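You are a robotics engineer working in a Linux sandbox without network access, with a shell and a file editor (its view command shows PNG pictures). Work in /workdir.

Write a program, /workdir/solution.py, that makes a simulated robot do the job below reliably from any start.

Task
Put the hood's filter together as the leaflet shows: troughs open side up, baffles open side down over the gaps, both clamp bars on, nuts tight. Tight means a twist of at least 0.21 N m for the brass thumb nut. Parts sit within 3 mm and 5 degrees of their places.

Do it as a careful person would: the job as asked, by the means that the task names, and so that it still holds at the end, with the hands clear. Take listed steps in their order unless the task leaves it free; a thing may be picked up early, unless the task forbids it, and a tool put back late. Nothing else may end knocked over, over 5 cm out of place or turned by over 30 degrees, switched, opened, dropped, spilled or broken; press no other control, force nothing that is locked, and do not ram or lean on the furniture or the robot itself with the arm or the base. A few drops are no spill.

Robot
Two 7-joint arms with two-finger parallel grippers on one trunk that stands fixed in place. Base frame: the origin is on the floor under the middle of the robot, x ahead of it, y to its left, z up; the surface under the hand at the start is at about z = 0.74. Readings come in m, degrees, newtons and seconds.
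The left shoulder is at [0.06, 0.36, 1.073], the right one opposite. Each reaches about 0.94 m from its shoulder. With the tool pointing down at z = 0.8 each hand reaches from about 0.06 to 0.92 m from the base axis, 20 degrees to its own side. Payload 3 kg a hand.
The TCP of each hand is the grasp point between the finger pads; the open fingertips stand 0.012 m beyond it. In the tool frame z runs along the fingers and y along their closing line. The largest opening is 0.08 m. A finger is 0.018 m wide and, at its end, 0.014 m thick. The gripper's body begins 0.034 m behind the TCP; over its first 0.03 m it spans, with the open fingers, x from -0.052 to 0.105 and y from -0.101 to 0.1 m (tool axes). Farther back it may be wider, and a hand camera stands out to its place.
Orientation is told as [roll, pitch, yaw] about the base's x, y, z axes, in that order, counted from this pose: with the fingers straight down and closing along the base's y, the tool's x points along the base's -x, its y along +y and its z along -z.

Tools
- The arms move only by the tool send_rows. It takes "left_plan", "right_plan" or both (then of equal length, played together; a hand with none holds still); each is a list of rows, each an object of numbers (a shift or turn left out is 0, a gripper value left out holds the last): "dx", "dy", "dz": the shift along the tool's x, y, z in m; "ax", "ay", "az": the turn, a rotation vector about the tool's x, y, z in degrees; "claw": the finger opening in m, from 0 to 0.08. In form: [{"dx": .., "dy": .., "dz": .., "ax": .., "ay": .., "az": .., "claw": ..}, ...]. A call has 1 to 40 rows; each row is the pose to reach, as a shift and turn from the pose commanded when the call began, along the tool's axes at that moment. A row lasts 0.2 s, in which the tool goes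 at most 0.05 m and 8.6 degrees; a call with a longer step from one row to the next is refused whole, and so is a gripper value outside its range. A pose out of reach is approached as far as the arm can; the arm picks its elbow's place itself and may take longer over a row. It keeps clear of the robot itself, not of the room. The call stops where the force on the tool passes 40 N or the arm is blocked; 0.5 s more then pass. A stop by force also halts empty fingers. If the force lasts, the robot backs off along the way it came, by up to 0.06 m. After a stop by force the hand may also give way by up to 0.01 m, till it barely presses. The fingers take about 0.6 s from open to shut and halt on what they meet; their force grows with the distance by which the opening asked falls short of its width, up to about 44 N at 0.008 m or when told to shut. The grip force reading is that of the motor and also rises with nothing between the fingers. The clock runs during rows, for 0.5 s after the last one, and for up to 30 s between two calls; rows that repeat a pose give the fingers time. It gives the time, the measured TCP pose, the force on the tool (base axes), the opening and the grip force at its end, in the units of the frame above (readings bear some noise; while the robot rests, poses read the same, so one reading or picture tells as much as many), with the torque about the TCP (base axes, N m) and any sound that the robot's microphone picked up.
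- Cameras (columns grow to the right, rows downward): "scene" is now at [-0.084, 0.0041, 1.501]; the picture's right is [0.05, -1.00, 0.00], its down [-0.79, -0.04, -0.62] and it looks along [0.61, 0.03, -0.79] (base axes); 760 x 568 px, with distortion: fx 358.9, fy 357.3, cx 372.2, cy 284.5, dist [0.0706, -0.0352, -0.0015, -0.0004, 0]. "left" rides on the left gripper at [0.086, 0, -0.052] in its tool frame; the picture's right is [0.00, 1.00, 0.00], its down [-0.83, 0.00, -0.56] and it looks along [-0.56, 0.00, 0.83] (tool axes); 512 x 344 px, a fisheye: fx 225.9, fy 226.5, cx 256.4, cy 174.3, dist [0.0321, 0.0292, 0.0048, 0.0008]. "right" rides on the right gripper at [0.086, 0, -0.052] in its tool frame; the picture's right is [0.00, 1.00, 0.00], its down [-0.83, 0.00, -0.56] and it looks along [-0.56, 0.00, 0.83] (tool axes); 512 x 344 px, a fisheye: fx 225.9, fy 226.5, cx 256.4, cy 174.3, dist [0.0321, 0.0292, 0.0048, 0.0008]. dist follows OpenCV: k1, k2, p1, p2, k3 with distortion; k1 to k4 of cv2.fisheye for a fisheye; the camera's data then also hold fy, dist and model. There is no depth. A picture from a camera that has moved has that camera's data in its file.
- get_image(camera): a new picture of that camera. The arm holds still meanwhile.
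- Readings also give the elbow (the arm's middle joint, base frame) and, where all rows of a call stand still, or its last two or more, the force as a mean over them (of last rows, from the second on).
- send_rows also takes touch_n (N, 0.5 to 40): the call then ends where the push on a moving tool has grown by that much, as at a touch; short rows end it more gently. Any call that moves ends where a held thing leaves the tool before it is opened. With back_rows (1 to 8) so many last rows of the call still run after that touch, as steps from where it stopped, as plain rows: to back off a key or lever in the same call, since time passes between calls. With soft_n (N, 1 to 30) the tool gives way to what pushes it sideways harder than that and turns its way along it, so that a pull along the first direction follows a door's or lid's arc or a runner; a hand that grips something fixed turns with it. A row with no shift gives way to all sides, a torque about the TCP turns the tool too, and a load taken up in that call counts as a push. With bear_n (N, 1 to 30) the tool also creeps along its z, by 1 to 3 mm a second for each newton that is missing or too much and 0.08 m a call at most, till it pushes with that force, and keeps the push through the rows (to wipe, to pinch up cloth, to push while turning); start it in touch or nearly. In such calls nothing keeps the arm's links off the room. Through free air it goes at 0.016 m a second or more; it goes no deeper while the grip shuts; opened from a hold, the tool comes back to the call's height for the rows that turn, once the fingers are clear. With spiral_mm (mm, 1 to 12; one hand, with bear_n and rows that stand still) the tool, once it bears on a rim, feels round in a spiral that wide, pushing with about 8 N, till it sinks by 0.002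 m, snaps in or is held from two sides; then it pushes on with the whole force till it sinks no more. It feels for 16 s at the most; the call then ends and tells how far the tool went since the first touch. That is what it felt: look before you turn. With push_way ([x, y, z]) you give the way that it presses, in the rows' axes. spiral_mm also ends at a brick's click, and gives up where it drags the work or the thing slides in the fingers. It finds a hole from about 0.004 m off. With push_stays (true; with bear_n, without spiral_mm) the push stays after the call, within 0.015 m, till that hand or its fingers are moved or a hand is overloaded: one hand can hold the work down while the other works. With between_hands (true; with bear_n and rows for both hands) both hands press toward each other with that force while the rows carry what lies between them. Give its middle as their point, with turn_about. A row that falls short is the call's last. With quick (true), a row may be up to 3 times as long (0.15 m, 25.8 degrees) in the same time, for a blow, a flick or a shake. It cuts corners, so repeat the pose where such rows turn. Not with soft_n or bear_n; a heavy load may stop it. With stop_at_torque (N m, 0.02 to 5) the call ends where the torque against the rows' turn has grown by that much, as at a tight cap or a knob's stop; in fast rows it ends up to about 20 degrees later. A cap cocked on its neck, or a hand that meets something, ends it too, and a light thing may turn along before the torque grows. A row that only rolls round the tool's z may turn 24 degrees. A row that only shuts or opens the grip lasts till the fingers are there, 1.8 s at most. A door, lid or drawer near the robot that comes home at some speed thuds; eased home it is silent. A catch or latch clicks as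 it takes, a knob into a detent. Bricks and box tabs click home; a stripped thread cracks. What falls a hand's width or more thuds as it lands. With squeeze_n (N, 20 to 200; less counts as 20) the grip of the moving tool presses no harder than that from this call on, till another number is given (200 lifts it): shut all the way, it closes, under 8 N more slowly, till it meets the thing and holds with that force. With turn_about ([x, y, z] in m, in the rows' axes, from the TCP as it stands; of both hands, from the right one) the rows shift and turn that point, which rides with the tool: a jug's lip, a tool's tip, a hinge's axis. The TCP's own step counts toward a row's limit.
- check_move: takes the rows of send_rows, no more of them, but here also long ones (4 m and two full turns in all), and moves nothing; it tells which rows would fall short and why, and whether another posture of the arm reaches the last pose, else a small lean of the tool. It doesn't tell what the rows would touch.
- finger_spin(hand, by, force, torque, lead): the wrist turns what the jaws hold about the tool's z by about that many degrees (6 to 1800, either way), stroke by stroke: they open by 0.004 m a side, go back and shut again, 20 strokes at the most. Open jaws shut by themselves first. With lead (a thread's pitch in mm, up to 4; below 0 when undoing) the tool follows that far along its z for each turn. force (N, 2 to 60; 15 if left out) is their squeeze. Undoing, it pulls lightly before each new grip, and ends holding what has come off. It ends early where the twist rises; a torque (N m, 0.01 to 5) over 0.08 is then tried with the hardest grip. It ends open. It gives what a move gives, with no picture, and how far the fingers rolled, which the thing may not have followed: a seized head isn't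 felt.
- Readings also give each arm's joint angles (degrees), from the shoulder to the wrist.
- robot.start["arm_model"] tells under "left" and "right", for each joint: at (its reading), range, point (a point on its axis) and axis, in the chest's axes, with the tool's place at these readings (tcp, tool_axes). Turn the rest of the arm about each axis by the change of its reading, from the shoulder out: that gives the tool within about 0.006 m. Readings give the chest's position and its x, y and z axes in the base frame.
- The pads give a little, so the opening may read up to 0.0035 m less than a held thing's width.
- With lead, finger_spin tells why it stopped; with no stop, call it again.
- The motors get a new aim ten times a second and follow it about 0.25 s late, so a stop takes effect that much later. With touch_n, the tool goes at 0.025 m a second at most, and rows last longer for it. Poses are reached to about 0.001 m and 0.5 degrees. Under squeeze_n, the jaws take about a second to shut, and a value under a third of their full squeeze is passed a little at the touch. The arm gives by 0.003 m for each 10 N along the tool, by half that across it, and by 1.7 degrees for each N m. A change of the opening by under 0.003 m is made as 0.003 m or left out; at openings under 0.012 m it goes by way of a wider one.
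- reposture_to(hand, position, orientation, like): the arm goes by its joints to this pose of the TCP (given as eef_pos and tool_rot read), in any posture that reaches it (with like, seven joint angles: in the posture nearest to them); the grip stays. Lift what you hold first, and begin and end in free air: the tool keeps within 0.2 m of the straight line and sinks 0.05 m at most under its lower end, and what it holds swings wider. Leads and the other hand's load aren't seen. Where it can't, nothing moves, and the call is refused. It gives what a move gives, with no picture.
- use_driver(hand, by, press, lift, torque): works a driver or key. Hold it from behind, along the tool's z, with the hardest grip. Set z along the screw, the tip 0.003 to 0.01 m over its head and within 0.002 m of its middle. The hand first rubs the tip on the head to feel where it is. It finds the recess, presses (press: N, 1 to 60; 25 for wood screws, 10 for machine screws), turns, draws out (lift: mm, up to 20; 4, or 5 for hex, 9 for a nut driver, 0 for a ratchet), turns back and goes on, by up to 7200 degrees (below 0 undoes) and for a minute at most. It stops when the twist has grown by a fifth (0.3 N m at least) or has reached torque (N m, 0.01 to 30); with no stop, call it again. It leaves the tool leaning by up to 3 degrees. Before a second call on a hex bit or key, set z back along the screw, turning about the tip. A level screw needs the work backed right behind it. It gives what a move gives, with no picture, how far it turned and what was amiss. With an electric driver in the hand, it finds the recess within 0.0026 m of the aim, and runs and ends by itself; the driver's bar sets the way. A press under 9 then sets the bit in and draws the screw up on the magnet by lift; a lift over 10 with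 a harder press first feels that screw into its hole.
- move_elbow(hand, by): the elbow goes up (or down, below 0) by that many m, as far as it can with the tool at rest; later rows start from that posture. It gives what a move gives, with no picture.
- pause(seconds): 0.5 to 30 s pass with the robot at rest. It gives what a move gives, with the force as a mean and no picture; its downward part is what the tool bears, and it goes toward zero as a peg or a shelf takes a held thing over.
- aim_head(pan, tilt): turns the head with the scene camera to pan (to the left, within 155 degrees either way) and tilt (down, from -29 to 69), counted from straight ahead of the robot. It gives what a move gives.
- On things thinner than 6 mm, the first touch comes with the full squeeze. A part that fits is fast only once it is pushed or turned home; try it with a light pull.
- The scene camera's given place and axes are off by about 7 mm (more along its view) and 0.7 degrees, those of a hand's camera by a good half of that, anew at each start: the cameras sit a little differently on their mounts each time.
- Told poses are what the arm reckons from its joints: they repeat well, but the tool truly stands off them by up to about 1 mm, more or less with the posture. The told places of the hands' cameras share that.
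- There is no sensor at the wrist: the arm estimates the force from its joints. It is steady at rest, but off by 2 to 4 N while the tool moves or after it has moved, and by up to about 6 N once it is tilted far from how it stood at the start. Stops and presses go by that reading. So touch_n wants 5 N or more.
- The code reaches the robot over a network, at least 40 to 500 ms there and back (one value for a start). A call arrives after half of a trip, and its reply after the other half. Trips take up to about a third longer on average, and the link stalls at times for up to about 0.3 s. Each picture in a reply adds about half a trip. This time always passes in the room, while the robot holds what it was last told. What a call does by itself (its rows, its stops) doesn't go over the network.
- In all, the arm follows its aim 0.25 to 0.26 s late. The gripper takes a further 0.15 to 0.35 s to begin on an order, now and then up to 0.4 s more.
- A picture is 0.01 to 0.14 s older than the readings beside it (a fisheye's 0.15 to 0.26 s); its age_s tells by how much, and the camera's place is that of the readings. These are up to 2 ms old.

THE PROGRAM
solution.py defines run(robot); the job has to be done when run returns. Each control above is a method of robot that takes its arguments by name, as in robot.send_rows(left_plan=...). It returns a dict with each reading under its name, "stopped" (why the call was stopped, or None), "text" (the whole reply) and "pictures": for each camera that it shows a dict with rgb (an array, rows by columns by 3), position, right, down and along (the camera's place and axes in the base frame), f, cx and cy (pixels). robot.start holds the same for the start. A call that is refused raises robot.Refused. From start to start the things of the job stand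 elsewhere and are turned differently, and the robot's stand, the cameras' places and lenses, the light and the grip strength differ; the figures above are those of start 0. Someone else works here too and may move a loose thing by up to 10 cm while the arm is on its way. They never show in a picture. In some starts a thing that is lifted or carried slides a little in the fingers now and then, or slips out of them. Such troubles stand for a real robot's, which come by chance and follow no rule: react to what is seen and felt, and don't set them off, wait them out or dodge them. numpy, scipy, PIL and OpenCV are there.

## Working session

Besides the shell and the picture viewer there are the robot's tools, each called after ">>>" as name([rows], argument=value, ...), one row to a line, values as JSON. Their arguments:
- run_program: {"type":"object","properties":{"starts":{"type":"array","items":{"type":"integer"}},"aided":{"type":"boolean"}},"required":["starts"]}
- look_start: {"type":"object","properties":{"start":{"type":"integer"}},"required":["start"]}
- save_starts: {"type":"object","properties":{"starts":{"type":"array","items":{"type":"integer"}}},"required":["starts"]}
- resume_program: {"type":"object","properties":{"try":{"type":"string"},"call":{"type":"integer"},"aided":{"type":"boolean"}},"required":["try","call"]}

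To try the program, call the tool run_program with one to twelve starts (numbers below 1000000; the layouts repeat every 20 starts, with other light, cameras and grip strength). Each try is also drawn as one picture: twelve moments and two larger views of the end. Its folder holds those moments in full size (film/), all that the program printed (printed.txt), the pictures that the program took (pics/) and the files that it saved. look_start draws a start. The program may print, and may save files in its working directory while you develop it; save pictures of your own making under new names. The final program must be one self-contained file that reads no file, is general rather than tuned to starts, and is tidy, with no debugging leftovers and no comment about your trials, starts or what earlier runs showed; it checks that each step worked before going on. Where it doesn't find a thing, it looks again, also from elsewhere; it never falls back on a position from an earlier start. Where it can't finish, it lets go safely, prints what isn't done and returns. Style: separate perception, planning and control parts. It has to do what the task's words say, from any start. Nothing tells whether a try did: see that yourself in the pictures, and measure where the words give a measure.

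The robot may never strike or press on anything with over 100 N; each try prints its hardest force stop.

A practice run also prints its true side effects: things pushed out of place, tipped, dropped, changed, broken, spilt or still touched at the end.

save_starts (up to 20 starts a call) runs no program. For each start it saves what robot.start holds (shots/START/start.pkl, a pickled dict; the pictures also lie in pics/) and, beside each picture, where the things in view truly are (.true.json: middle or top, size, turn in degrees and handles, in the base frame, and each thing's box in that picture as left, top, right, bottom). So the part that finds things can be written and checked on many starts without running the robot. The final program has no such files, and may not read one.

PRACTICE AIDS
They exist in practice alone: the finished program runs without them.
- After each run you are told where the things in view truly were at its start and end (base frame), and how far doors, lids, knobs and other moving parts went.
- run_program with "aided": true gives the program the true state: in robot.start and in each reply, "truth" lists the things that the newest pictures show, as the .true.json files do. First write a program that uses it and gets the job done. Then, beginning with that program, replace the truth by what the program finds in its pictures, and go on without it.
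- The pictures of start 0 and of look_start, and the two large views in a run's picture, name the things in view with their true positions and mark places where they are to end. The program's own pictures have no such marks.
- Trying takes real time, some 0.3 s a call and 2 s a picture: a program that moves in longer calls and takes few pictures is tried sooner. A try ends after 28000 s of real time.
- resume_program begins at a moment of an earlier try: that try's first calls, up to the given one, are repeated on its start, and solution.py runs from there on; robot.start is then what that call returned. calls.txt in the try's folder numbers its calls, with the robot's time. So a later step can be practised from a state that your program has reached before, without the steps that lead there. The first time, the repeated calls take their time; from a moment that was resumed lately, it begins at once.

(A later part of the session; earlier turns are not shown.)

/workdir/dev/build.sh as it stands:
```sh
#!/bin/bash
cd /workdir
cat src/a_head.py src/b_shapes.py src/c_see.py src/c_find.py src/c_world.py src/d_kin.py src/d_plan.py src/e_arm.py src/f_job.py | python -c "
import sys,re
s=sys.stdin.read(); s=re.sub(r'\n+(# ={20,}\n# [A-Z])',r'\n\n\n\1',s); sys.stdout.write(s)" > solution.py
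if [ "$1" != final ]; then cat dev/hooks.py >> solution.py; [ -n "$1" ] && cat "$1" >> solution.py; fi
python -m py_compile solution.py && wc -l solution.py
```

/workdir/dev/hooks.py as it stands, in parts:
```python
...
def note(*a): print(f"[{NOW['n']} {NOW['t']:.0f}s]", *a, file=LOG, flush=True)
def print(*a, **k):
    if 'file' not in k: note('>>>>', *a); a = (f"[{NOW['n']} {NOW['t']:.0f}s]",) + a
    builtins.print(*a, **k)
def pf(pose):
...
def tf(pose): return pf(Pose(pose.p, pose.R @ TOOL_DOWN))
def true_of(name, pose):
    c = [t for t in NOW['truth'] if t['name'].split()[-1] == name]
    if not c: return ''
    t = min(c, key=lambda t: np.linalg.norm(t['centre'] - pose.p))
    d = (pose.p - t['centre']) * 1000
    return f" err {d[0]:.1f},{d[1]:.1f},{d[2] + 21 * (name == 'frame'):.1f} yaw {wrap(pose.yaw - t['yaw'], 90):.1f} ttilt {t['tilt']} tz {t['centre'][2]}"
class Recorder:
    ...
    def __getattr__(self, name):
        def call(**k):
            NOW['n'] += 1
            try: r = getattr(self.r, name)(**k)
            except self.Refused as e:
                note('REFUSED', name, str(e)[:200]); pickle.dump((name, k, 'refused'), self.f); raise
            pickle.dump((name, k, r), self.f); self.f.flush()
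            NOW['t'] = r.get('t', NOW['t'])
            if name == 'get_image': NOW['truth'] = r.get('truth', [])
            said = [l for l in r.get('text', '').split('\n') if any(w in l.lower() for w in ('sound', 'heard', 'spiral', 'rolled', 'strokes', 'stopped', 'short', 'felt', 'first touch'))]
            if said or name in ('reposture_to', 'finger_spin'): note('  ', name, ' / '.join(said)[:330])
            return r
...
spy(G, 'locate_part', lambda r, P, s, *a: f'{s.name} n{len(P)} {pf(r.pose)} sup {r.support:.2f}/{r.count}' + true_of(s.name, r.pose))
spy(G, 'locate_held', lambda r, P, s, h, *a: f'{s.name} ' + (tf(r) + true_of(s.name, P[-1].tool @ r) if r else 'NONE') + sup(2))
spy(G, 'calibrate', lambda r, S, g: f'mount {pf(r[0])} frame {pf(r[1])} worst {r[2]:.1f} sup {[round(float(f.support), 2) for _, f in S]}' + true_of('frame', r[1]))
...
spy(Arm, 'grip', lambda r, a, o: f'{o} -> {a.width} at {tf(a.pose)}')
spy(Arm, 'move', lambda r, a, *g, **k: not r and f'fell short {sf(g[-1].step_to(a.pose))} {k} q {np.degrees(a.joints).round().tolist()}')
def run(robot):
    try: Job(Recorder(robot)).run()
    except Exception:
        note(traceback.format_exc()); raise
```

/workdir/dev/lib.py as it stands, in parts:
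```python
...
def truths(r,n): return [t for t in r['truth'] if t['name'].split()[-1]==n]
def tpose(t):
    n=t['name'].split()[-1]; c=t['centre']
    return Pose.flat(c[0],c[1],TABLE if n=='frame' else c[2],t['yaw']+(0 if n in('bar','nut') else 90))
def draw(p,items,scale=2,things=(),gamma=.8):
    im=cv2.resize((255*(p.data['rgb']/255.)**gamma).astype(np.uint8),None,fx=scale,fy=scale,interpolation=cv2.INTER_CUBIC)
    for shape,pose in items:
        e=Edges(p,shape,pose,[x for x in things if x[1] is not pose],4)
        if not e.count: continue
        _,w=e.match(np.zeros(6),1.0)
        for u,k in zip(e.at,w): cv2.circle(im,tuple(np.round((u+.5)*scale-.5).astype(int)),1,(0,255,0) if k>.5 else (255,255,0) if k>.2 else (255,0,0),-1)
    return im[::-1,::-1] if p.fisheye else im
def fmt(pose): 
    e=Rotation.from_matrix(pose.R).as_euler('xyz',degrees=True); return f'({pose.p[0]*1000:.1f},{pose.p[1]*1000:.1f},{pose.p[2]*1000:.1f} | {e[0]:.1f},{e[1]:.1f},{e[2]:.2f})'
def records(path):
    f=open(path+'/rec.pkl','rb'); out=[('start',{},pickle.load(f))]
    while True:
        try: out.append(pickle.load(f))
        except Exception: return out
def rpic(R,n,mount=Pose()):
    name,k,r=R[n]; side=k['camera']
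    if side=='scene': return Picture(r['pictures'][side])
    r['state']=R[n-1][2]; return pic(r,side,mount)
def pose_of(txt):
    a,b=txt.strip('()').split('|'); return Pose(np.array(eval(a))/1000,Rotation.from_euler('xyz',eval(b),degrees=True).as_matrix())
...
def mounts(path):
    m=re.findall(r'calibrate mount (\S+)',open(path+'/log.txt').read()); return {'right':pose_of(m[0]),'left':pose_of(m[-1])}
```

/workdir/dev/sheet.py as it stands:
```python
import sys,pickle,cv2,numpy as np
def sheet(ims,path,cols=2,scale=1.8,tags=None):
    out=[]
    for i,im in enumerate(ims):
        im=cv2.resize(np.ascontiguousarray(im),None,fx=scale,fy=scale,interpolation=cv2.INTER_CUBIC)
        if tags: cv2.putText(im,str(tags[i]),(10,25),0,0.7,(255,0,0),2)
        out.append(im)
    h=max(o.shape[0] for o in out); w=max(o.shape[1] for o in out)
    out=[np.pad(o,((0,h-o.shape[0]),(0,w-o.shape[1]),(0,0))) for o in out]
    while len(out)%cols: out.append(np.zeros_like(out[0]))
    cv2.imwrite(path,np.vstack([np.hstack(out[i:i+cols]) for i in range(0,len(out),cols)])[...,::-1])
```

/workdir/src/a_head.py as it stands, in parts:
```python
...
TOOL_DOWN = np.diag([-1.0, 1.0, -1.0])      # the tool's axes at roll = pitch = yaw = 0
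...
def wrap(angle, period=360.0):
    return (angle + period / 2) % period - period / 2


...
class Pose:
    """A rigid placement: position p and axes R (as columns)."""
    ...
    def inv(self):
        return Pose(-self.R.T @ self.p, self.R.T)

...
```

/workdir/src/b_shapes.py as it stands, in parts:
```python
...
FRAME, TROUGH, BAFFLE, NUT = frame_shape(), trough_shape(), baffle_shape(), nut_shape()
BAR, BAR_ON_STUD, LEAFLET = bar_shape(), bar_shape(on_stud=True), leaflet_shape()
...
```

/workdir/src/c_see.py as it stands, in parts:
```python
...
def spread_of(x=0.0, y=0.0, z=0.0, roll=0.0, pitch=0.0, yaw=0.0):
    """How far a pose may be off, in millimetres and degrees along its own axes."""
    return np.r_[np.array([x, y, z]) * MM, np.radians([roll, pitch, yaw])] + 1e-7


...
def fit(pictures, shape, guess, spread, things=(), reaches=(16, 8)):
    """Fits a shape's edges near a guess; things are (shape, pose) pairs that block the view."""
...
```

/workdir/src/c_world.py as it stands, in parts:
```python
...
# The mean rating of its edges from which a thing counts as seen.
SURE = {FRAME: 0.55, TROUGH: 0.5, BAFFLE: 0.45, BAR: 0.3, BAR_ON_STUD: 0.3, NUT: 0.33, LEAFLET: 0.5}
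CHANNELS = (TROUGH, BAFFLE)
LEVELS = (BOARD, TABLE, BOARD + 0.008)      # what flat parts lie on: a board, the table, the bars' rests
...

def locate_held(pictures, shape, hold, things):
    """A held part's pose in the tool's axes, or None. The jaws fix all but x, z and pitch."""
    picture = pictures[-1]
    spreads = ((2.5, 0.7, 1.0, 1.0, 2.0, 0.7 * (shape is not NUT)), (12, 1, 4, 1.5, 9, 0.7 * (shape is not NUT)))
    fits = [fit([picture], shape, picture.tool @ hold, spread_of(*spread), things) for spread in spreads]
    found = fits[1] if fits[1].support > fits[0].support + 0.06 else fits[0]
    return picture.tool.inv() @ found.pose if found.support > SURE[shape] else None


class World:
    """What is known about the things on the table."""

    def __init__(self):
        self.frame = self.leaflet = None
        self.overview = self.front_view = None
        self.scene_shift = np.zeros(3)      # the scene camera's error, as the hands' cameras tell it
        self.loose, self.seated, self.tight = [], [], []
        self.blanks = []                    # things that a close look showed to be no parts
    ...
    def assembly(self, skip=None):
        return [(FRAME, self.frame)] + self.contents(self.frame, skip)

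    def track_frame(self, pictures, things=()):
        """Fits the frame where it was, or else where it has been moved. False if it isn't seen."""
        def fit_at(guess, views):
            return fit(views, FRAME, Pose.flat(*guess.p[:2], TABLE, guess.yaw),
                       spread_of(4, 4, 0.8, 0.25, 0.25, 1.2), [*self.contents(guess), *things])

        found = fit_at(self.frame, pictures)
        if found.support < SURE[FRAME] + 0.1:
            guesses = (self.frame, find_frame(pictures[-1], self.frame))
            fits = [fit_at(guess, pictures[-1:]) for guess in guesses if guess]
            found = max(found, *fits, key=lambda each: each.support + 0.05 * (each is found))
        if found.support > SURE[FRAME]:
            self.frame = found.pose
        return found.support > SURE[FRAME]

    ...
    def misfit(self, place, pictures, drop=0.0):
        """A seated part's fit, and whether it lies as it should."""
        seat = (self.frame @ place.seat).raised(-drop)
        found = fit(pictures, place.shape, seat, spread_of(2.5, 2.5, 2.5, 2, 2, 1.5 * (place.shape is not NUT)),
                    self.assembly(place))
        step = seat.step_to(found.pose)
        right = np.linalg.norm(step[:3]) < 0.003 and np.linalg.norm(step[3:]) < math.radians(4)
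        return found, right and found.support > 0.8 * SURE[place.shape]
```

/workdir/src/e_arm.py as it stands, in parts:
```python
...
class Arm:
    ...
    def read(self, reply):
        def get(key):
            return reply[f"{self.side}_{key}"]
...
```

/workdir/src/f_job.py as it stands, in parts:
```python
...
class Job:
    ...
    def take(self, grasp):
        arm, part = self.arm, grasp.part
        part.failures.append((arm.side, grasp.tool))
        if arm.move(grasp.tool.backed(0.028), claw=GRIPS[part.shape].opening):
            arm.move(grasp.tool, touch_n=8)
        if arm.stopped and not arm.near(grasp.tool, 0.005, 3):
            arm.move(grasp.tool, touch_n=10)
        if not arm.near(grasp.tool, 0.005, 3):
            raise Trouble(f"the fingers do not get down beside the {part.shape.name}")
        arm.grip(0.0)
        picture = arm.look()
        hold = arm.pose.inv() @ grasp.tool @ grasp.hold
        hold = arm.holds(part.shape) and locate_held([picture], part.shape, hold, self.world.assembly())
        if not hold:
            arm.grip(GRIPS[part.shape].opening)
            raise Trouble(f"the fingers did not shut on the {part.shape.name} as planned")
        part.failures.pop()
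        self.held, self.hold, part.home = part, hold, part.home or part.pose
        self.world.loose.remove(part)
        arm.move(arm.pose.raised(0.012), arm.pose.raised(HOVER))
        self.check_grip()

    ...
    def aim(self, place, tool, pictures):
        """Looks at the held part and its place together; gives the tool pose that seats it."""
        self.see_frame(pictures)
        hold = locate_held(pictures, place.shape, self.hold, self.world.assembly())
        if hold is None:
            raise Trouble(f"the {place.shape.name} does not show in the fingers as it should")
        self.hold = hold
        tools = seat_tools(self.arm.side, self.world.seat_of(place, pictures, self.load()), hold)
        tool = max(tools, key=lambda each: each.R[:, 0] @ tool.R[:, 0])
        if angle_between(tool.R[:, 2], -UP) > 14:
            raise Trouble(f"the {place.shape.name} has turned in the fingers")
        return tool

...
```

```bash
cd /workdir; grep -v "plan_pick\|locate_part\|reposture" runs/011_start0/log.txt | cut -c1-200 | sed 's/ ttilt 0//; s/locate_held/held/; s/track_frame/fr/' | head -130
```

```text
[4 7s] find_leaflet (155.4,-17.9,0.0|0.0,0.0,-12.0)
[13 23s] calibrate mount (2.6,-0.4,3.2|-0.1,0.1,-0.1) frame (541.7,26.6,740.0|0.0,0.0,5.3) worst 0.6 sup [0.78, 0.82, 0.82] err -1.3,-1.4,-0.0 yaw 0.3 tz 0.761
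[24 46s] calibrate mount (-3.7,2.6,2.1|0.3,-0.1,0.1) frame (542.9,28.3,740.0|0.0,0.0,5.4) worst 0.7 sup [0.71, 0.8, 0.78] err -0.1,0.3,-0.0 yaw 0.4 tz 0.761
[28 54s] find_leaflet (152.4,-25.6,0.0|0.0,0.0,-11.4)
[28 54s] take_overview (152.0,-25.6,-0.0|-0.0,-0.0,-10.8) draw 6
[28 54s] survey baf1.00(0.42,-0.27) baf0.99(0.35,-0.30) baf0.99(0.50,-0.28) tro0.99(0.49,0.32) tro0.98(0.42,0.31) tro0.96(0.57,0.29) baf0.86(0.65,-0.33) bar0.85(0.37,0.03) bar0.85(0.32,0.03) nut0.95(0
[38 72s] grip 0.0 -> 0.0414 at (494.2,333.0,766.7|-0.1,-0.1,-87.9)
[40 74s] held trough (-1.0,0.0,7.5|-0.2,0.1,-0.1) err 0.4,0.0,0.2 yaw 0.2 tz 0.759 sup 0.73/132,0.73/132
[44 80s] fr True n1 (542.8,28.2,740.0|0.1,-0.2,5.4) sup 0.69/188 err -0.2,0.2,0.0 yaw 0.4 tz 0.761
[44 80s] held trough NONE sup 0.40/126,0.40/126
[44 80s] >>>> Trying again: the trough does not show in the fingers as it should.
[47 88s]    send_rows stopped in row 1 (left hand): the force on the tool changed by as much as was asked; the commanded pose now lies on the row's line, as far along as the tool got
[47 88s] move fell short (0.8,-0.4,-16.2,-0.1,-0.1,0.1) {'touch_n': 6} q [-22.0, 24.0, 19.0, 146.0, -32.0, 14.0, -61.0]
[48 89s] grip 0.05 -> 0.0504 at (494.4,333.9,766.6|-0.1,-0.2,-88.0)
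[59 105s] grip 0.0 -> 0.0414 at (498.2,332.6,767.3|0.0,-0.3,-88.9)
[61 106s] held trough (-0.5,-0.1,7.1|-0.2,0.3,0.2) err 0.1,0.2,0.1 yaw -0.1 tz 0.76 sup 0.74/132,0.74/131
[65 112s] fr True n1 (542.9,28.0,740.0|0.1,-0.1,5.4) sup 0.70/180 err -0.1,0.0,0.0 yaw 0.4 tz 0.761
[65 112s] held trough NONE sup 0.40/126,0.40/126
[65 112s] >>>> Trying again: the trough does not show in the fingers as it should.
[68 119s]    send_rows stopped in row 1 (left hand): the force on the tool changed by as much as was asked; the commanded pose now lies on the row's line, as far along as the tool got
[68 119s] move fell short (-0.3,0.1,-16.5,-0.3,0.1,-0.2) {'touch_n': 6} q [-21.0, 24.0, 19.0, 146.0, -33.0, 14.0, -60.0]
[69 120s] grip 0.05 -> 0.0495 at (495.1,332.4,766.6|-0.4,-0.2,-87.4)
[80 134s] grip 0.0 -> 0.0416 at (495.0,331.9,765.8|0.0,-0.2,-88.0)
[82 135s] held trough (0.1,0.1,6.5|-0.2,0.2,-0.4) err 0.1,-0.0,0.4 yaw 0.4 tz 0.759 sup 0.73/132,0.73/132
[86 141s] fr True n1 (542.8,28.0,740.0|0.1,-0.1,5.4) sup 0.71/184 err -0.2,-0.0,-0.0 yaw 0.4 tz 0.761
[86 141s] held trough NONE sup 0.39/127,0.39/127
[86 141s] >>>> Trying again: the trough does not show in the fingers as it should.
[89 148s]    send_rows stopped in row 1 (left hand): the force on the tool changed by as much as was asked; the commanded pose now lies on the row's line, as far along as the tool got
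[89 148s] move fell short (-0.0,0.3,-16.8,0.2,-0.2,-0.3) {'touch_n': 6} q [-24.0, 24.0, 20.0, 145.0, -34.0, 15.0, -60.0]
[90 149s] grip 0.05 -> 0.0497 at (495.2,331.9,766.4|-0.3,-0.4,-88.4)
[101 163s] grip 0.0 -> 0.0414 at (495.8,332.9,766.3|-0.1,0.1,-88.2)
[103 164s] held trough (-0.4,-0.3,6.9|-0.1,-0.1,-0.1) err -0.5,0.5,0.4 yaw -0.1 tz 0.759 sup 0.77/127,0.76/127
[107 170s] fr True n1 (542.9,28.0,740.2|0.1,-0.2,5.4) sup 0.70/185 err -0.1,0.0,0.2 yaw 0.4 tz 0.761
[107 170s] held trough NONE sup 0.39/127,0.39/127
[107 170s] >>>> Trying again: the trough does not show in the fingers as it should.
[110 177s]    send_rows stopped in row 1 (left hand): the force on the tool changed by as much as was asked; the commanded pose now lies on the row's line, as far along as the tool got
[110 177s] move fell short (0.1,-0.2,-16.4,-0.1,0.0,0.1) {'touch_n': 6} q [-22.0, 24.0, 20.0, 145.0, -35.0, 14.0, -59.0]
[111 179s] grip 0.05 -> 0.0495 at (494.8,332.6,766.4|-0.4,0.1,-88.1)
[122 193s] grip 0.0 -> 0.0414 at (495.6,332.7,766.8|0.2,-0.1,-88.1)
[124 194s] held trough (-0.5,0.0,7.4|-0.1,0.1,-0.1) err -0.3,0.2,0.4 yaw -0.0 tz 0.759 sup 0.74/132,0.74/132
[128 200s] fr True n1 (542.9,28.0,740.0|0.1,-0.1,5.4) sup 0.70/183 err -0.1,-0.0,0.0 yaw 0.4 tz 0.761
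[128 200s] held trough NONE sup 0.40/127,0.40/127
[128 200s] >>>> Trying again: the trough does not show in the fingers as it should.
[131 206s]    send_rows stopped in row 1 (left hand): the force on the tool changed by as much as was asked; the commanded pose now lies on the row's line, as far along as the tool got
[131 206s] move fell short (-0.0,0.3,-16.5,-0.2,0.0,-0.0) {'touch_n': 6} q [-23.0, 24.0, 20.0, 145.0, -35.0, 14.0, -58.0]
[132 207s] grip 0.05 -> 0.0504 at (494.9,332.6,766.9|0.1,-0.1,-87.9)
[143 222s] grip 0.0 -> 0.0414 at (493.0,333.4,766.2|-0.1,-0.1,-86.8)
[145 223s] held trough (-1.2,-0.1,7.0|-0.3,0.2,0.0) err 0.0,0.2,0.3 yaw 0.1 tz 0.759 sup 0.74/132,0.74/132
[149 229s] fr True n1 (543.0,28.2,740.2|0.1,-0.1,5.4) sup 0.70/185 err 0.0,0.2,0.2 yaw 0.4 tz 0.761
[149 229s] held trough NONE sup 0.40/126,0.41/126
[149 229s] >>>> Trying again: the trough does not show in the fingers as it should.
[153 237s]    send_rows stopped in row 1 (left hand): the force on the tool changed by as much as was asked; the commanded pose now lies on the row's line, as far along as the tool got
[153 237s] move fell short (-0.7,0.0,-16.3,-0.3,0.2,0.3) {'touch_n': 6} q [-17.0, 23.0, 15.0, 146.0, -28.0, 13.0, -64.0]
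[154 238s] grip 0.05 -> 0.0495 at (495.1,332.7,766.3|-0.1,-0.5,-88.1)
[165 253s] grip 0.0 -> 0.0416 at (494.5,331.3,765.6|0.1,0.0,-88.0)
[167 254s] held trough (0.0,-0.2,6.3|-0.0,0.1,0.1) err -0.7,0.4,0.3 yaw -0.1 tz 0.759 sup 0.73/132,0.73/132
[171 260s] fr True n1 (543.0,28.0,740.0|0.1,-0.2,5.4) sup 0.69/171 err 0.0,0.0,0.0 yaw 0.4 tz 0.761
[171 260s] held trough NONE sup 0.39/127,0.39/127
[171 260s] >>>> Trying again: the trough does not show in the fingers as it should.
[174 266s]    send_rows stopped in row 1 (left hand): the force on the tool changed by as much as was asked; the commanded pose now lies on the row's line, as far along as the tool got
[174 266s] move fell short (-0.2,0.3,-16.4,0.2,-0.1,0.0) {'touch_n': 6} q [-19.0, 24.0, 17.0, 146.0, -30.0, 13.0, -62.0]
[175 267s] grip 0.05 -> 0.0497 at (495.3,332.0,765.6|-0.1,-0.2,-87.5)
[186 282s] grip 0.0 -> 0.0416 at (495.6,332.7,766.2|-0.2,-0.1,-87.2)
[188 283s] held trough (-0.7,-0.1,6.8|-0.6,0.2,0.0) err -0.5,0.0,0.4 yaw -0.2 tz 0.759 sup 0.72/132,0.72/132
[192 289s] fr True n1 (542.8,28.1,740.0|0.2,-0.2,5.4) sup 0.71/185 err -0.2,0.1,0.0 yaw 0.4 tz 0.761
[192 289s] held trough NONE sup 0.39/126,0.39/126
[192 289s] >>>> Trying again: the trough does not show in the fingers as it should.
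[196 296s]    send_rows stopped in row 1 (left hand): the force on the tool changed by as much as was asked; the commanded pose now lies on the row's line, as far along as the tool got
[196 296s] move fell short (-0.1,-0.2,-16.6,0.1,0.2,0.2) {'touch_n': 6} q [-20.0, 24.0, 18.0, 146.0, -30.0, 14.0, -63.0]
[197 298s] grip 0.05 -> 0.0495 at (494.8,332.8,766.4|-0.7,0.0,-88.0)
[208 312s] grip 0.0 -> 0.0414 at (495.2,332.4,767.0|0.2,-0.1,-88.0)
[210 313s] held trough (0.0,-0.1,7.9|-0.1,0.2,0.1) err 0.1,0.4,0.1 yaw -0.1 tz 0.759 sup 0.74/132,0.74/132
[214 319s] fr True n1 (543.0,28.2,739.9|0.1,-0.1,5.4) sup 0.70/173 err 0.0,0.2,-0.1 yaw 0.4 tz 0.761
[214 319s] held trough NONE sup 0.40/127,0.40/127
[214 319s] >>>> Trying again: the trough does not show in the fingers as it should.
[217 326s]    send_rows stopped in row 1 (left hand): the force on the tool changed by as much as was asked; the commanded pose now lies on the row's line, as far along as the tool got
[217 326s] move fell short (-0.0,0.1,-15.9,0.1,0.1,0.3) {'touch_n': 6} q [-20.0, 24.0, 18.0, 146.0, -30.0, 14.0, -62.0]
[218 327s] grip 0.05 -> 0.0504 at (495.1,332.1,766.8|-0.2,-0.1,-88.1)
[229 341s] grip 0.0 -> 0.0416 at (494.5,333.0,765.5|0.1,0.0,-88.0)
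[231 342s] held trough (-0.9,0.1,6.1|-0.1,0.1,0.1) err -0.4,0.1,0.4 yaw -0.1 tz 0.759 sup 0.73/131,0.73/131
[235 348s] fr True n1 (543.0,28.0,740.1|0.1,-0.2,5.4) sup 0.71/184 err 0.0,0.0,0.1 yaw 0.4 tz 0.761
[235 348s] held trough NONE sup 0.40/126,0.41/126
[235 348s] >>>> Trying again: the trough does not show in the fingers as it should.
[238 354s]    send_rows stopped in row 1 (left hand): the force on the tool changed by as much as was asked; the commanded pose now lies on the row's line, as far along as the tool got
[238 354s] move fell short (0.4,0.9,-16.4,0.1,-0.0,-0.2) {'touch_n': 6} q [-20.0, 24.0, 18.0, 145.0, -31.0, 14.0, -62.0]
[239 356s] grip 0.05 -> 0.0497 at (495.6,333.4,765.5|-0.2,-0.1,-87.5)
[250 370s] grip 0.0 -> 0.0414 at (495.2,333.9,766.1|-0.4,0.0,-87.5)
[252 371s] held trough (-1.3,-0.3,6.7|-0.5,0.1,-0.0) err 0.0,0.5,0.5 yaw 0.5 tz 0.759 sup 0.76/126,0.76/126
[256 377s] fr True n1 (542.9,28.1,740.0|0.2,-0.1,5.4) sup 0.73/188 err -0.1,0.1,0.0 yaw 0.4 tz 0.761
[256 377s] held trough NONE sup 0.37/127,0.39/126
[256 377s] >>>> Trying again: the trough does not show in the fingers as it should.
[259 384s]    send_rows stopped in row 1 (left hand): the force on the tool changed by as much as was asked; the commanded pose now lies on the row's line, as far along as the tool got
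[259 384s] move fell short (0.1,0.2,-16.8,-0.1,0.1,0.0) {'touch_n': 6} q [-21.0, 24.0, 18.0, 145.0, -32.0, 14.0, -61.0]
[260 385s] grip 0.05 -> 0.0495 at (495.4,333.5,766.5|-0.5,0.0,-87.9)
[271 399s] grip 0.0 -> 0.0414 at (495.6,332.6,766.2|-0.1,0.0,-88.0)
[273 400s] held trough (-0.4,0.3,6.7|-0.4,0.1,-0.1) err -0.2,0.2,0.5 yaw 0.1 tz 0.759 sup 0.73/132,0.74/132
[277 406s] fr True n1 (543.1,28.1,740.1|0.1,-0.2,5.4) sup 0.70/183 err 0.1,0.1,0.1 yaw 0.4 tz 0.761
[277 406s] held trough NONE sup 0.40/127,0.40/127
[277 406s] >>>> Trying again: the trough does not show in the fingers as it should.
[280 412s]    send_rows stopped in row 1 (left hand): the force on the tool changed by as much as was asked; the commanded pose now lies on the row's line, as far along as the tool got
[280 412s] move fell short (-0.2,0.2,-16.4,-0.3,0.1,-0.0) {'touch_n': 6} q [-21.0, 24.0, 18.0, 146.0, -32.0, 14.0, -61.0]
[281 414s] grip 0.05 -> 0.0495 at (494.8,332.3,766.2|-0.4,0.0,-87.9)
[283 418s] >>>> Not done: trough 1, trough 2, trough 3, baffle 1, baffle 2, baffle 3, baffle 4, near bar, far bar, far nut, near nut.
```

```bash
cd /workdir && cat > dev/t16.py <<'E'
from lib import *
ims=[]
for s,ns in ((0,(40,44)),(16,(41,45))):
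    path=f'runs/011_start{s}'; R=records(path); M=mounts(path); F=tpose(truths(R[0][2],'frame')[0])
    for n in ns:
        p=rpic(R,n,M[R[n][1]['camera']]); h=Pose((-.001,0,.0075),TOOL_DOWN)
        f=fit([p],TROUGH,p.tool@h,spread_of(2.5,.7,1,1,2,.7),[(FRAME,F)]); print(fmt(p.tool.inv()@f.pose),f.support)
        ims.append(draw(p,[(TROUGH,f.pose)],2))
sheet([ims[0],ims[1],ims[3]],'tmp/a.png',scale=.8)
E
python dev/t16.py
```

```text
(-1.1,-0.1,7.4 | -179.8,-0.1,179.95) 0.7324675964380911
(-1.4,0.7,8.2 | 179.9,0.6,-179.76) 0.40124951704388884
(0.1,0.1,7.4 | -179.9,0.2,-179.98) 0.8050928273119135
(0.2,0.5,8.2 | 179.9,0.7,-179.78) 0.40295504190174697
```

View /workdir/tmp/a.png

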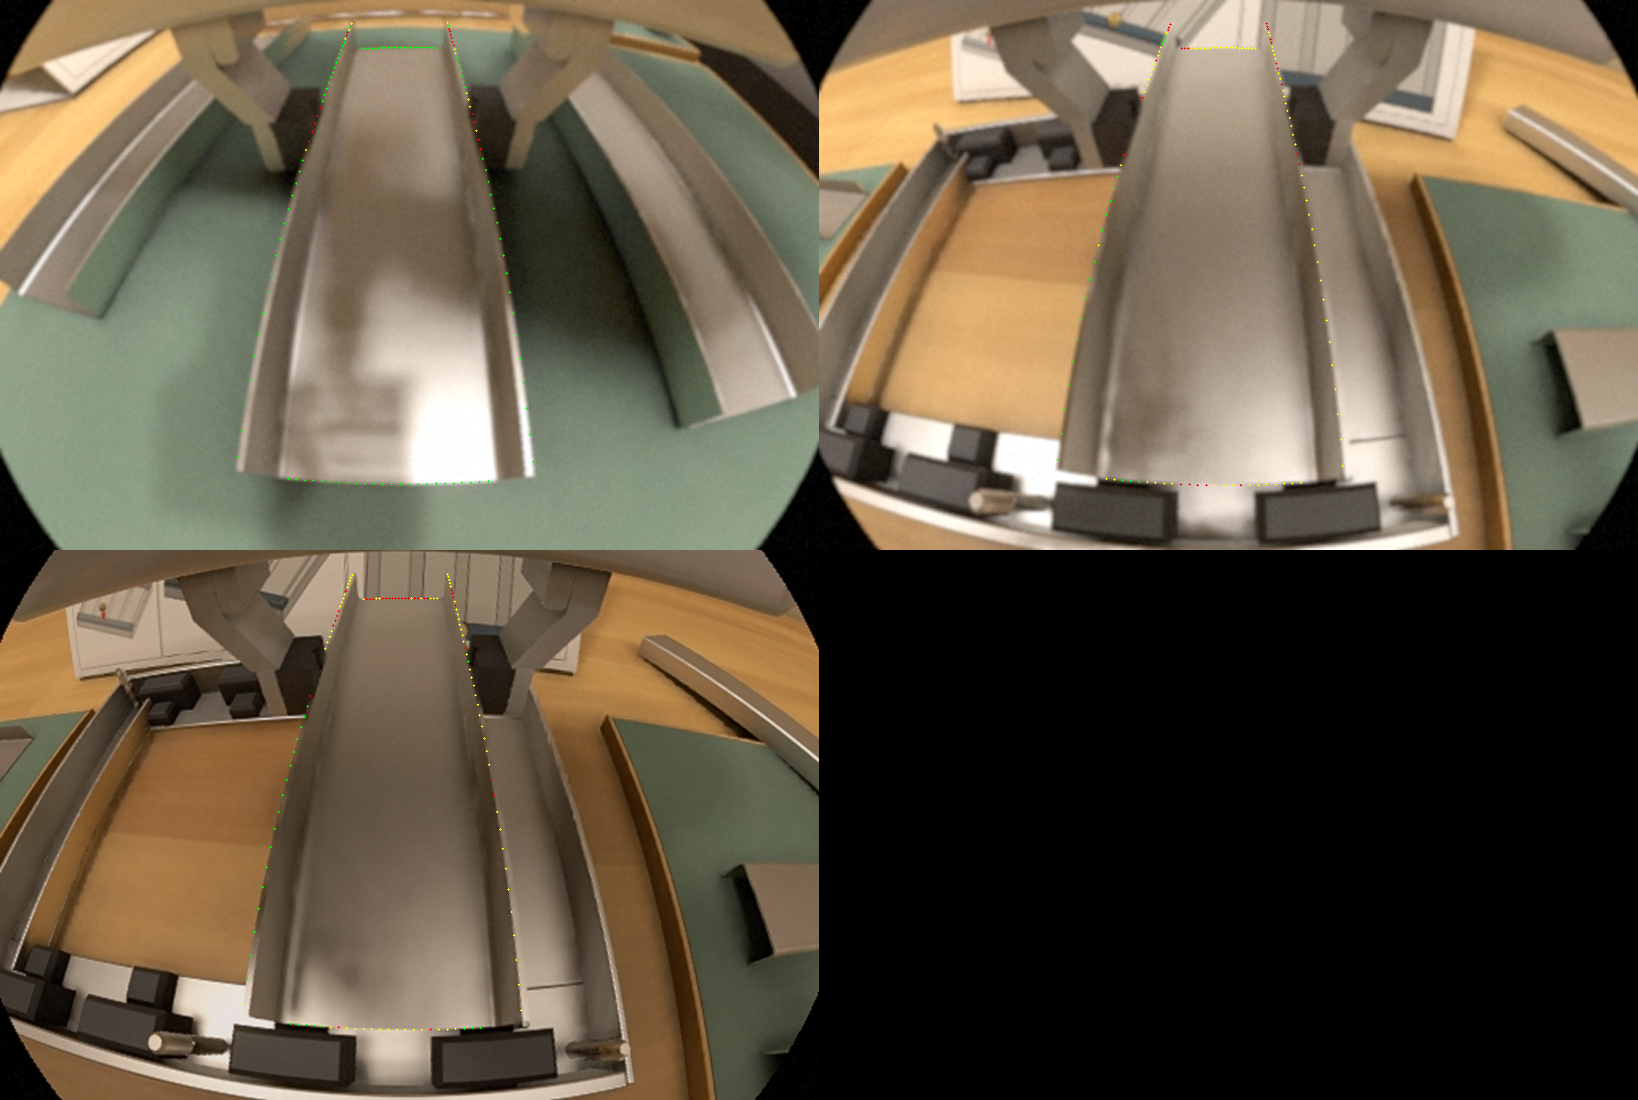

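```bash
cd /workdir && python - <<'E'
p='src/c_world.py'; s=open(p).read()
a=s.index('def locate_held'); b=s.index('class World')
s=s[:a]+'''def locate_held(picture, shape, hold, things, fresh=False):
    """A held part's pose in the tool's axes, or None. Once gripped, only x, z and pitch can slip."""
    play = 1.0 if fresh else 0.1
    sideways = dict(y=0.7 * play, roll=0.7 * play, yaw=0.5 * play * (shape is not NUT))
    near, far = (fit([picture], shape, picture.tool @ hold, spread_of(x=x, z=z, pitch=pitch, **sideways), things)
                 for x, z, pitch in ((1.5, 0.7, 0.8), (12, 4, 8)))
    found = far if far.support > near.support + 0.04 else near
    return picture.tool.inv() @ found.pose if found.support > SURE[shape] * (1 if fresh else AMID_STEEL) else None


'''+s[b:]
s=s.replace("CHANNELS = (TROUGH","AMID_STEEL = 0.45                           # the share of it that is left with the frame as the background\nCHANNELS = (TROUGH",1)
s=s.replace("found.support > 0.8 * SURE[place.shape]","found.support > AMID_STEEL * SURE[place.shape]")
s=s.replace("FRAME: 0.55","FRAME: 0.42")
open(p,'w').write(s)
p='src/f_job.py'; s=open(p).read()
s=s.replace("locate_held([picture], part.shape, hold, self.world.assembly())","locate_held(picture, part.shape, hold, self.world.assembly(), fresh=True)")
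s=s.replace("locate_held(pictures, place.shape","locate_held(pictures[-1], place.shape")
open(p,'w').write(s)
p='dev/hooks.py'; s=open(p).read()
s=s.replace("lambda r, P, s, h, *a: f'{s.name} ' + (tf(r) + true_of(s.name, P[-1].tool @ r)","lambda r, P, s, h, *a, **k: f'{s.name} ' + (tf(r) + true_of(s.name, P.tool @ r)")
s=s.replace("            if said or name in ('reposture_to', 'finger_spin'): note","            said = [l for l in said if 'as much as was asked' not in l]\n            if said or name in ('finger_spin',): note")
s=s.replace("lambda r, a, *g, **k: not r and f'fell","lambda r, a, *g, **k: not r and 'touch_n' not in k and f'fell")
s=s.replace("    if 'file' not in k: note('>>>>', *a); a = (f\"[{NOW['n']} {NOW['t']:.0f}s]\",) + a\n    builtins.print(*a, **k)","""    if 'file' in k: return builtins.print(*a, **k)
    note('>>>>', *a); builtins.print(f"[{NOW['n']} {NOW['t']:.0f}s]", *a); NOW['pic'] += 1
    if NOW['pic'] >= ABORT: raise Abort()
class Abort(Exception): pass
ABORT = 5""")
s=s.replace("    except Exception:\n","    except Abort: pass\n    except Exception:\n")
s=s.replace("""yaw {wrap(pose.yaw - t['yaw'], 90):.1f} ttilt {t['tilt']} tz {t['centre'][2]}\"""","""/{wrap(pose.yaw - t['yaw'], 90):.1f} T{t['tilt']},{t['centre'][2]*1000:.0f}\"""")
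open(p,'w').write(s)
E
cat > dev/lg.sh <<'E'
#!/bin/bash
# usage: lg.sh run from to [exclude regex]
awk -v a=${2:-0} -v b=${3:-99999} '{n=substr($1,2)+0; if(n>=a&&n<=b) print}' /workdir/runs/$1/log.txt | grep -v "${4:-zzzz}" | sed 's/locate_held/held/; s/locate_part/loc/; s/track_frame True/fr/; s/plan_pick/plan/; s/ [0-9]*s\]/]/; s/\b0\.\([0-9]\)/.\1/g' | cut -c1-${W:-190}
E
chmod +x dev/lg.sh; dev/build.sh
```

```text
1726 solution.py
```

>>> run_program(starts=[16], aided=true)

```text
start 16: the program ran to its end; ended at 434 s after 341 calls; force stops 0; side effects: none; picture: runs/012_start16/film.png
truly, at the start (base frame, m): filter frame middle [0.651, 0.034, 0.761], turned -86.0 degrees; short steel trough middle [0.685, 0.33, 0.759], turned -2.0 degrees; short steel trough middle [0.608, 0.325, 0.759], turned 0.0 degrees; short steel trough middle [0.483, 0.255, 0.759], turned 68.0 degrees; long steel baffle middle [0.767, -0.283, 0.757], turned -61.0 degrees; long steel baffle middle [0.608, -0.274, 0.76], turned 0.0 degrees; long steel baffle middle [0.531, -0.27, 0.76], turned -1.0 degrees; long steel baffle middle [0.454, -0.274, 0.76], turned -2.0 degrees; blue clamp bar middle [0.428, 0.024, 0.764], turned -93.0 degrees; blue clamp bar middle [0.484, 0.021, 0.764], turned -93.0 degrees; brass thumb nut middle [0.521, 0.345, 0.759], turned -163.0 degrees; brass thumb nut middle [0.448, 0.401, 0.759], turned 124.0 degrees; baffle board middle [0.57, -0.27, 0.746], turned -90.0 degrees; trough board middle [0.57, 0.33, 0.746], turned -90.0 degrees; clamp bar board middle [0.456, 0.023, 0.75], turned -93.0 degrees
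truly, at the end (base frame, m): filter frame middle [0.652, 0.038, 0.761], turned -87.0 degrees; short steel trough middle [0.648, 0.098, 0.751], turned -87.0 degrees; short steel trough middle [0.652, 0.038, 0.751], turned 93.0 degrees; short steel trough middle [0.655, -0.022, 0.751], turned 93.0 degrees; long steel baffle middle [0.773, -0.279, 0.757], turned -60.0 degrees; long steel baffle middle [0.655, 0.128, 0.766], turned 93.0 degrees; long steel baffle middle [0.455, -0.274, 0.76], turned -2.0 degrees; blue clamp bar middle [0.428, 0.024, 0.764], turned -93.0 degrees; blue clamp bar middle [0.484, 0.021, 0.764], turned -93.0 degrees; brass thumb nut middle [0.521, 0.345, 0.759], turned -163.0 degrees; brass thumb nut middle [0.448, 0.401, 0.759], turned 124.0 degrees; trough board middle [0.57, 0.33, 0.746], turned -90.0 degrees; clamp bar board middle [0.456, 0.023, 0.75], turned -93.0 degrees; filter leaflet middle [0.884, 0.07, 0.873], turned -91.0 degrees; baffle board middle [0.571, -0.271, 0.746], turned -90.0 degrees
[91 137s] Trying again: the fingers do not get down beside the trough.
[96 145s] Trying again: what looked like a trough is a baffle.
[196 266s] Trying again: the baffle has turned in the fingers.
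[260 343s] Trying again: the baffle has turned in the fingers.
[341 434s] Trying again: the baffle 1 does not sit right.
```

```bash
cd /workdir; dev/lg.sh 012_start16 40 9999 "plan_pick\|locate_part\|grip 0.0 " | head -100
```

```text
[41] held trough (-.3,.1,6.7|.3,.3,-.1) err .0,.2,.6 /-.2 T0,759 sup .79/132,.79/132
[45] fr n1 (651.5,33.9,740.0|.0,-.1,3.6) sup .83/196 err .5,-.1,.0 /-.4 T0,761
[45] held trough (-.1,.1,6.9|.3,.3,-.1) err .1,.3,.5 /-.2 T0,812 sup .36/132,.36/132
[48] fr n2 (651.6,33.8,740.0|-.0,-.0,3.6) sup .67/367 err .6,-.2,-.0 /-.4 T0,761
[48] held trough (-.5,.1,6.7|.3,.2,-.1) err .2,-.1,1.0 /-.2 T0,772 sup .61/132,.62/132
[51] lower trough 1 True rest (-.0,-.1,-.5,-.3,.0,-.2) w .0417 F [-.7, 4.6, 1.3]
[52] grip .047 -> .0468 at (655.0,-26.3,758.2|.6,-.2,3.7)
[55] fr n1 (651.9,33.6,740.1|.0,-.1,3.7) sup .75/263 err .9,-.4,.1 /-.3 T0,761
[55] misfit trough 1 True (-.4,-.2,.8,-.3,-.1,.2) drop .0 sup .69/132 err .4,-.5,.9 /-.2 T0,751
[67] held trough (-.8,.5,6.3|.1,-.6,-.1) err .9,.2,.3 /-.1 T0,759 sup .84/127,.84/127
[71] fr n1 (651.7,33.8,739.6|.0,-.2,3.6) sup .76/200 err .7,-.2,-.4 /-.4 T0,761
[71] held trough (-1.0,.5,7.2|.1,-1.1,-.1) err 1.0,1.2,-.0 /-.1 T0,813 sup .47/126,.47/126
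[74] fr n2 (651.7,33.8,739.8|.0,-.2,3.6) sup .65/375 err .7,-.2,-.2 /-.4 T0,761
[74] held trough (-.6,.5,7.2|.1,-1.2,-.1) err .8,1.0,-.7 /.4 T1,773 sup .54/127,.54/127
[77] lower trough 2 True rest (.2,-.1,-.0,-.3,-.0,.2) w .0417 F [-.8, 1.2, 3.0]
[78] grip .047 -> .0468 at (650.9,33.1,757.8|.4,1.0,3.4)
[81] fr n1 (651.7,33.6,739.8|.1,-.1,3.6) sup .70/277 err .7,.6,-.2 /-.4 T0,761
[81] misfit trough 2 True (-.4,-.4,1.1,.2,-.2,-.0) drop .0 sup .67/132 err .3,.1,.9 /-.4 T0,751
[91] >>>> Trying again: the fingers do not get down beside the trough.
[96] >>>> Trying again: what looked like a trough is a baffle.
[109] held trough (-.3,-.2,7.0|.2,.1,-.5) err .6,-.1,.8 /.2 T0,759 sup .69/131,.69/131
[113] fr n1 (652.0,33.4,739.9|-.0,-.1,3.6) sup .68/172 err 1.0,.4,-.1 /-.4 T0,761
[113] held trough (-.6,-.2,7.4|.2,.3,-.5) err 1.1,.7,.7 /.5 T0,811 sup .37/132,.38/132
[116] fr n2 (651.9,33.4,739.8|-.1,-.2,3.7) sup .54/339 err .9,.4,-.2 /-.3 T0,761
[116] held trough (-.6,-.1,7.5|.2,.1,-.4) err 1.0,.3,.9 /-.5 T0,772 sup .61/132,.61/132
[119] lower trough 3 True rest (.6,-.5,-.9,-.1,-.2,.1) w .0414 F [-.1, -.8, 1.2]
[120] grip .047 -> .0475 at (646.8,92.9,759.1|.2,-.5,3.2)
[123] fr n1 (651.8,33.3,739.9|.0,.0,3.6) sup .62/250 err .8,.3,-.1 /-.4 T0,761
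[123] misfit trough 3 True (-.5,-.6,.9,-.2,-.3,-.0) drop .0 sup .72/125 err .6,-.4,.8 /-.4 T0,751
[137] held baffle (-13.4,1.3,6.3|.2,1.8,.0) err -.9,.6,-.0 /.2 T5,757 sup .57/127,.58/126
[142] fr n1 (651.3,34.5,740.0|.0,.1,3.8) sup .58/169 err .3,1.5,.0 /-.2 T0,761
[142] held baffle (-12.5,1.3,5.9|.2,1.8,.1) err -1.3,1.4,.0 /-.1 T3,820 sup .46/128,.47/127
[145] fr n2 (651.4,34.2,740.1|.1,-.2,3.9) sup .22/106 err .4,1.2,.1 /-.1 T0,761
[145] held baffle (-11.4,1.3,5.7|.2,1.6,.0) err -2.2,1.2,.6 /-.1 T3,779 sup .40/127,.40/125
[150] lower baffle 1 False rest (-1.1,.3,-7.4,.2,-.1,.1) w .0417 F [-.8, .1, -.3]
[154] fr n2 (651.4,34.7,740.2|.1,-.1,4.2) sup .15/107 err .4,1.7,.2 /.2 T0,761
[154] held baffle (-10.3,1.3,4.5|.2,-3.4,.0) err -2.8,.8,.5 /-.2 T4,781 sup .29/127,.36/119
[159] fr n2 (651.6,34.5,740.0|.2,.1,4.0) sup .42/105 err .6,1.5,-.0 /.0 T0,761
[159] held baffle (-8.6,1.3,4.6|.2,-3.3,-.0) err -4.1,.2,1.1 /-.1 T1,779 sup .34/120,.34/120
[164] lower baffle 1 False rest (.5,-.0,-7.9,.1,-.1,.0) w .0419 F [-1.5, 2.3, -1.9]
[168] fr n2 (651.5,34.4,739.7|.2,-.0,3.9) sup .40/102 err .5,1.4,-.3 /-.1 T0,761
[168] held baffle (-9.0,1.2,4.6|.2,-7.8,-.0) err -4.0,.9,-.6 /.1 T4,781 sup .31/115,.38/113
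[173] fr n2 (651.3,34.3,740.0|.1,.0,3.8) sup .53/302 err .3,1.3,-.0 /-.2 T0,761
[173] held baffle (-8.5,1.2,4.6|.2,-7.8,-.1) err -5.3,.4,.9 /-.4 T1,779 sup .37/116,.40/113
[178] lower baffle 1 False rest (.3,-.2,-6.8,.1,-.5,-.1) w .0419 F [-.9, -.3, -.2]
[182] fr n2 (651.4,34.2,739.9|.1,.0,3.8) sup .53/307 err .4,1.2,-.1 /-.2 T0,761
[182] held baffle (-6.2,1.2,4.5|.2,-11.8,-.1) err -7.6,-.0,-.3 /-.1 T4,782 sup .29/114,.40/112
[187] fr n2 (651.2,34.2,740.0|.0,.0,3.8) sup .53/287 err .2,1.2,.0 /-.2 T0,761
[187] held baffle (-7.3,1.3,4.4|.2,-12.0,-.1) err -5.7,.4,.0 /.4 T1,779 sup .40/113,.39/113
[192] lower baffle 1 False rest (1.4,1.0,-7.5,.0,-.3,-.2) w .0419 F [-2.2, .1, .2]
[196] fr n2 (651.4,34.4,740.1|.0,-.1,3.8) sup .54/288 err .4,1.4,.1 /-.2 T0,761
[196] held baffle (-6.8,1.3,3.8|.2,-16.1,-.1) err -7.1,.9,-.4 /.5 T4,781 sup .37/109,.41/107
[196] >>>> Trying again: the baffle has turned in the fingers.
[202] grip .05 -> .0498 at (762.6,-286.0,764.3|.4,19.0,30.3)
[215] held baffle (-13.2,-.1,8.1|.4,.1,.1) err .2,1.1,.1 /.0 T0,760 sup .61/136,.61/136
[219] fr n1 (651.2,35.7,741.1|.2,.2,3.8) sup .60/199 err .2,2.7,1.1 /-.2 T0,761
[219] held baffle (-12.5,-.1,6.9|.4,2.2,.1) err -1.7,-.7,1.3 /-.0 T0,818 sup .37/133,.38/132
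[222] fr n2 (651.6,34.8,739.9|-.0,-.1,4.3) sup .24/113 err .6,1.8,-.1 /.3 T0,761
[222] held baffle (-10.8,-.0,6.9|.4,2.2,.1) err -3.1,-.6,.7 /.5 T2,781 sup .29/134,.31/130
[227] lower baffle 1 False rest (-.1,-.0,-8.3,.1,-.3,-.1) w .0416 F [-1.7, -.3, .0]
[231] fr n2 (651.7,35.0,739.9|.1,-.0,4.2) sup .23/108 err .7,2.0,-.1 /.2 T0,761
[231] held baffle (-10.6,-.0,2.6|.4,-2.2,.1) err -3.4,-.9,4.2 /.4 T4,780 sup .25/134,.30/120
[236] fr n2 (651.6,34.6,739.8|.2,.0,3.9) sup .42/97 err .6,1.6,-.2 /-.1 T0,761
[236] held baffle (-8.0,-.0,3.0|.4,-3.2,.1) err -6.4,-.5,3.9 /.4 T0,775 sup .30/120,.31/120
[241] lower baffle 1 False rest (.9,.3,-11.2,.1,-.3,-.2) w .0416 F [-.9, .6, -1.5]
[245] fr n2 (651.6,34.5,739.9|.1,-.0,3.8) sup .57/105 err .6,1.5,-.1 /-.2 T0,761
[245] held baffle (-8.2,-.0,2.0|.4,-8.9,.0) err -5.8,-.7,4.2 /-.5 T4,777 sup .26/120,.33/114
[251] fr n2 (651.5,34.4,740.1|-.0,-.1,3.8) sup .61/116 err .5,1.4,.1 /-.2 T0,761
[251] held baffle (-8.4,-.0,2.2|.4,-9.7,.0) err -4.9,-.6,4.2 /.1 T0,776 sup .30/114,.31/114
[256] lower baffle 1 False rest (1.6,.2,-10.9,-.0,-.2,-.1) w .0417 F [-1.2, -.3, -.4]
[260] fr n2 (651.2,34.7,740.2|-.0,-.1,3.7) sup .60/110 err .2,.7,.2 /-.3 T0,761
[260] held baffle (-6.9,-.0,-.1|.4,-15.1,-.0) err -7.0,-.8,6.2 /-.2 T4,776 sup .24/114,.31/108
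[260] >>>> Trying again: the baffle has turned in the fingers.
[265] grip .05 -> .0498 at (608.1,-280.6,767.7|.4,15.1,90.4)
[278] held baffle (-13.3,-.3,6.9|-.1,1.1,-.0) err -.0,.9,-.3 /.4 T0,760 sup .59/130,.59/131
[282] fr n1 (651.0,36.9,741.3|.1,.2,3.6) sup .56/197 err .0,2.9,1.3 /-.4 T0,761
[282] held baffle (-11.5,-.3,7.0|-.1,1.0,-.0) err -.1,-.7,-.5 /-.2 T2,821 sup .34/134,.32/129
[285] fr n2 (651.4,34.5,739.8|.2,.1,3.8) sup .52/300 err .4,.5,-.2 /-.2 T0,761
[285] held baffle (-10.5,-.3,1.4|-.1,.2,-.0) err -1.8,-.7,4.5 /-.2 T2,783 sup .25/136,.30/124
[288] fr n2 (651.6,34.9,740.3|.0,-.1,3.9) sup .18/90 err .6,.9,.3 /-.1 T0,761
[288] held baffle (-10.5,-.3,1.0|-.1,-.1,-.0) err -.8,-.9,5.4 /-.2 T2,774 sup .30/120,.30/120
[293] lower baffle 1 False rest (-.0,.1,-11.6,.0,.1,-.0) w .0417 F [-1.3, .4, -.2]
[297] fr n2 (652.2,35.3,740.2|.0,-.1,3.5) sup .18/90 err .2,1.3,.2 /.5 T0,761
[297] held baffle (-8.3,-.3,.8|-.1,-4.1,-.0) err -3.7,-1.1,4.9 /.0 T4,776 sup .25/120,.30/118
[302] fr n2 (652.1,35.2,739.8|.1,.0,3.5) sup .58/101 err .1,1.2,-.2 /.5 T0,761
[302] held baffle (-7.0,-.3,.6|-.1,-4.3,-.0) err -4.3,-1.3,5.4 /.5 T1,775 sup .29/118,.29/108
[307] lower baffle 1 False rest (.9,-.2,-11.9,-.1,-.4,.1) w .0419 F [-.1, -.7, -.4]
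[311] fr n2 (652.4,35.5,739.9|.1,-.0,3.4) sup .57/113 err .4,1.5,-.1 /.4 T0,761
[311] held baffle (-5.2,-.3,.8|-.1,-9.0,.0) err -6.0,-1.3,4.9 /.4 T4,775 sup .23/111,.28/110
[316] fr n2 (652.2,35.5,740.0|.0,-.1,3.3) sup .57/99 err .2,1.5,.0 /.3 T0,761
[316] held baffle (-5.7,-.3,.4|-.1,-9.6,.0) err -5.4,-.6,4.4 /-.4 T1,774 sup .28/114,.26/120
[321] lower baffle 1 False rest (2.3,-.2,-11.3,.1,-.2,.1) w .0419 F [-4.0, -1.2, 1.1]
[325] fr n2 (652.4,35.5,740.1|.0,-.1,3.3) sup .60/100 err .4,.5,.1 /.3 T0,761
[325] held baffle (-3.8,-.2,9.0|-.1,-12.8,.0) err -9.0,-1.4,-4.6 /-.7 T4,777 sup .25/114,.31/122
[330] fr n2 (652.3,35.6,740.0|-.0,-.1,3.3) sup .62/110 err .3,.6,.0 /.3 T0,761
[330] held baffle (-5.8,-.2,8.6|-.1,-12.7,-.0) err -7.0,-.7,-3.5 /.2 T1,783 sup .31/120,.31/120
[333] lower baffle 1 True rest (.6,.2,-3.4,-.1,-.1,-.2) w .0419 F [-1.3, .6, -.4]
[334] grip .046 -> .0458 at (644.4,125.4,771.2|-.0,12.7,3.5)
[337] fr n1 (651.8,39.2,739.6|.1,.2,3.2) sup .52/269 err -.2,1.2,-.4 /.2 T0,761
[337] misfit baffle 1 False (-1.2,-.9,5.9,-.0,-3.3,-.1) drop .0 sup .35/178 err -9.3,.1,-2.3 /.0 T4,766
```

```bash
cd /workdir && cat > dev/v.py <<'E'
from lib import *
# usage: v.py run out scale n[:shape:hold] ...
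path='runs/'+sys.argv[1]; R=records(path); M=mounts(path); ims=[]; L=open(path+'/log.txt').read()
SH={'trough':TROUGH,'baffle':BAFFLE,'bar':BAR,'nut':NUT}
for n in map(int,sys.argv[3:]):
    p=rpic(R,n,M.get(R[n][1]['camera'],Pose())); it=[]
    for m in re.findall(rf'\[{n} \d+s\] locate_held (\w+) (\(\S+\))',L): h=pose_of(m[1]); it.append((SH[m[0]],p.tool@Pose(h.p,h.R@TOOL_DOWN)))
    for m in re.findall(rf'\[{n} \d+s\] locate_part (\w+) n\d (\(\S+\))',L)[-2:]: it.append((SH[m[0]],pose_of(m[1])))
    for m in re.findall(rf'\[{n} \d+s\] track_frame \w+ n\d (\(\S+\))',L): it.append((FRAME,pose_of(m)))
    ims.append(draw(p,it,2,it))
sheet(ims,'tmp/a.png',scale=float(sys.argv[2]),tags=sys.argv[3:])
E
python dev/v.py 012_start16 .75 215 219 222 145
```

```text
(no output)
```

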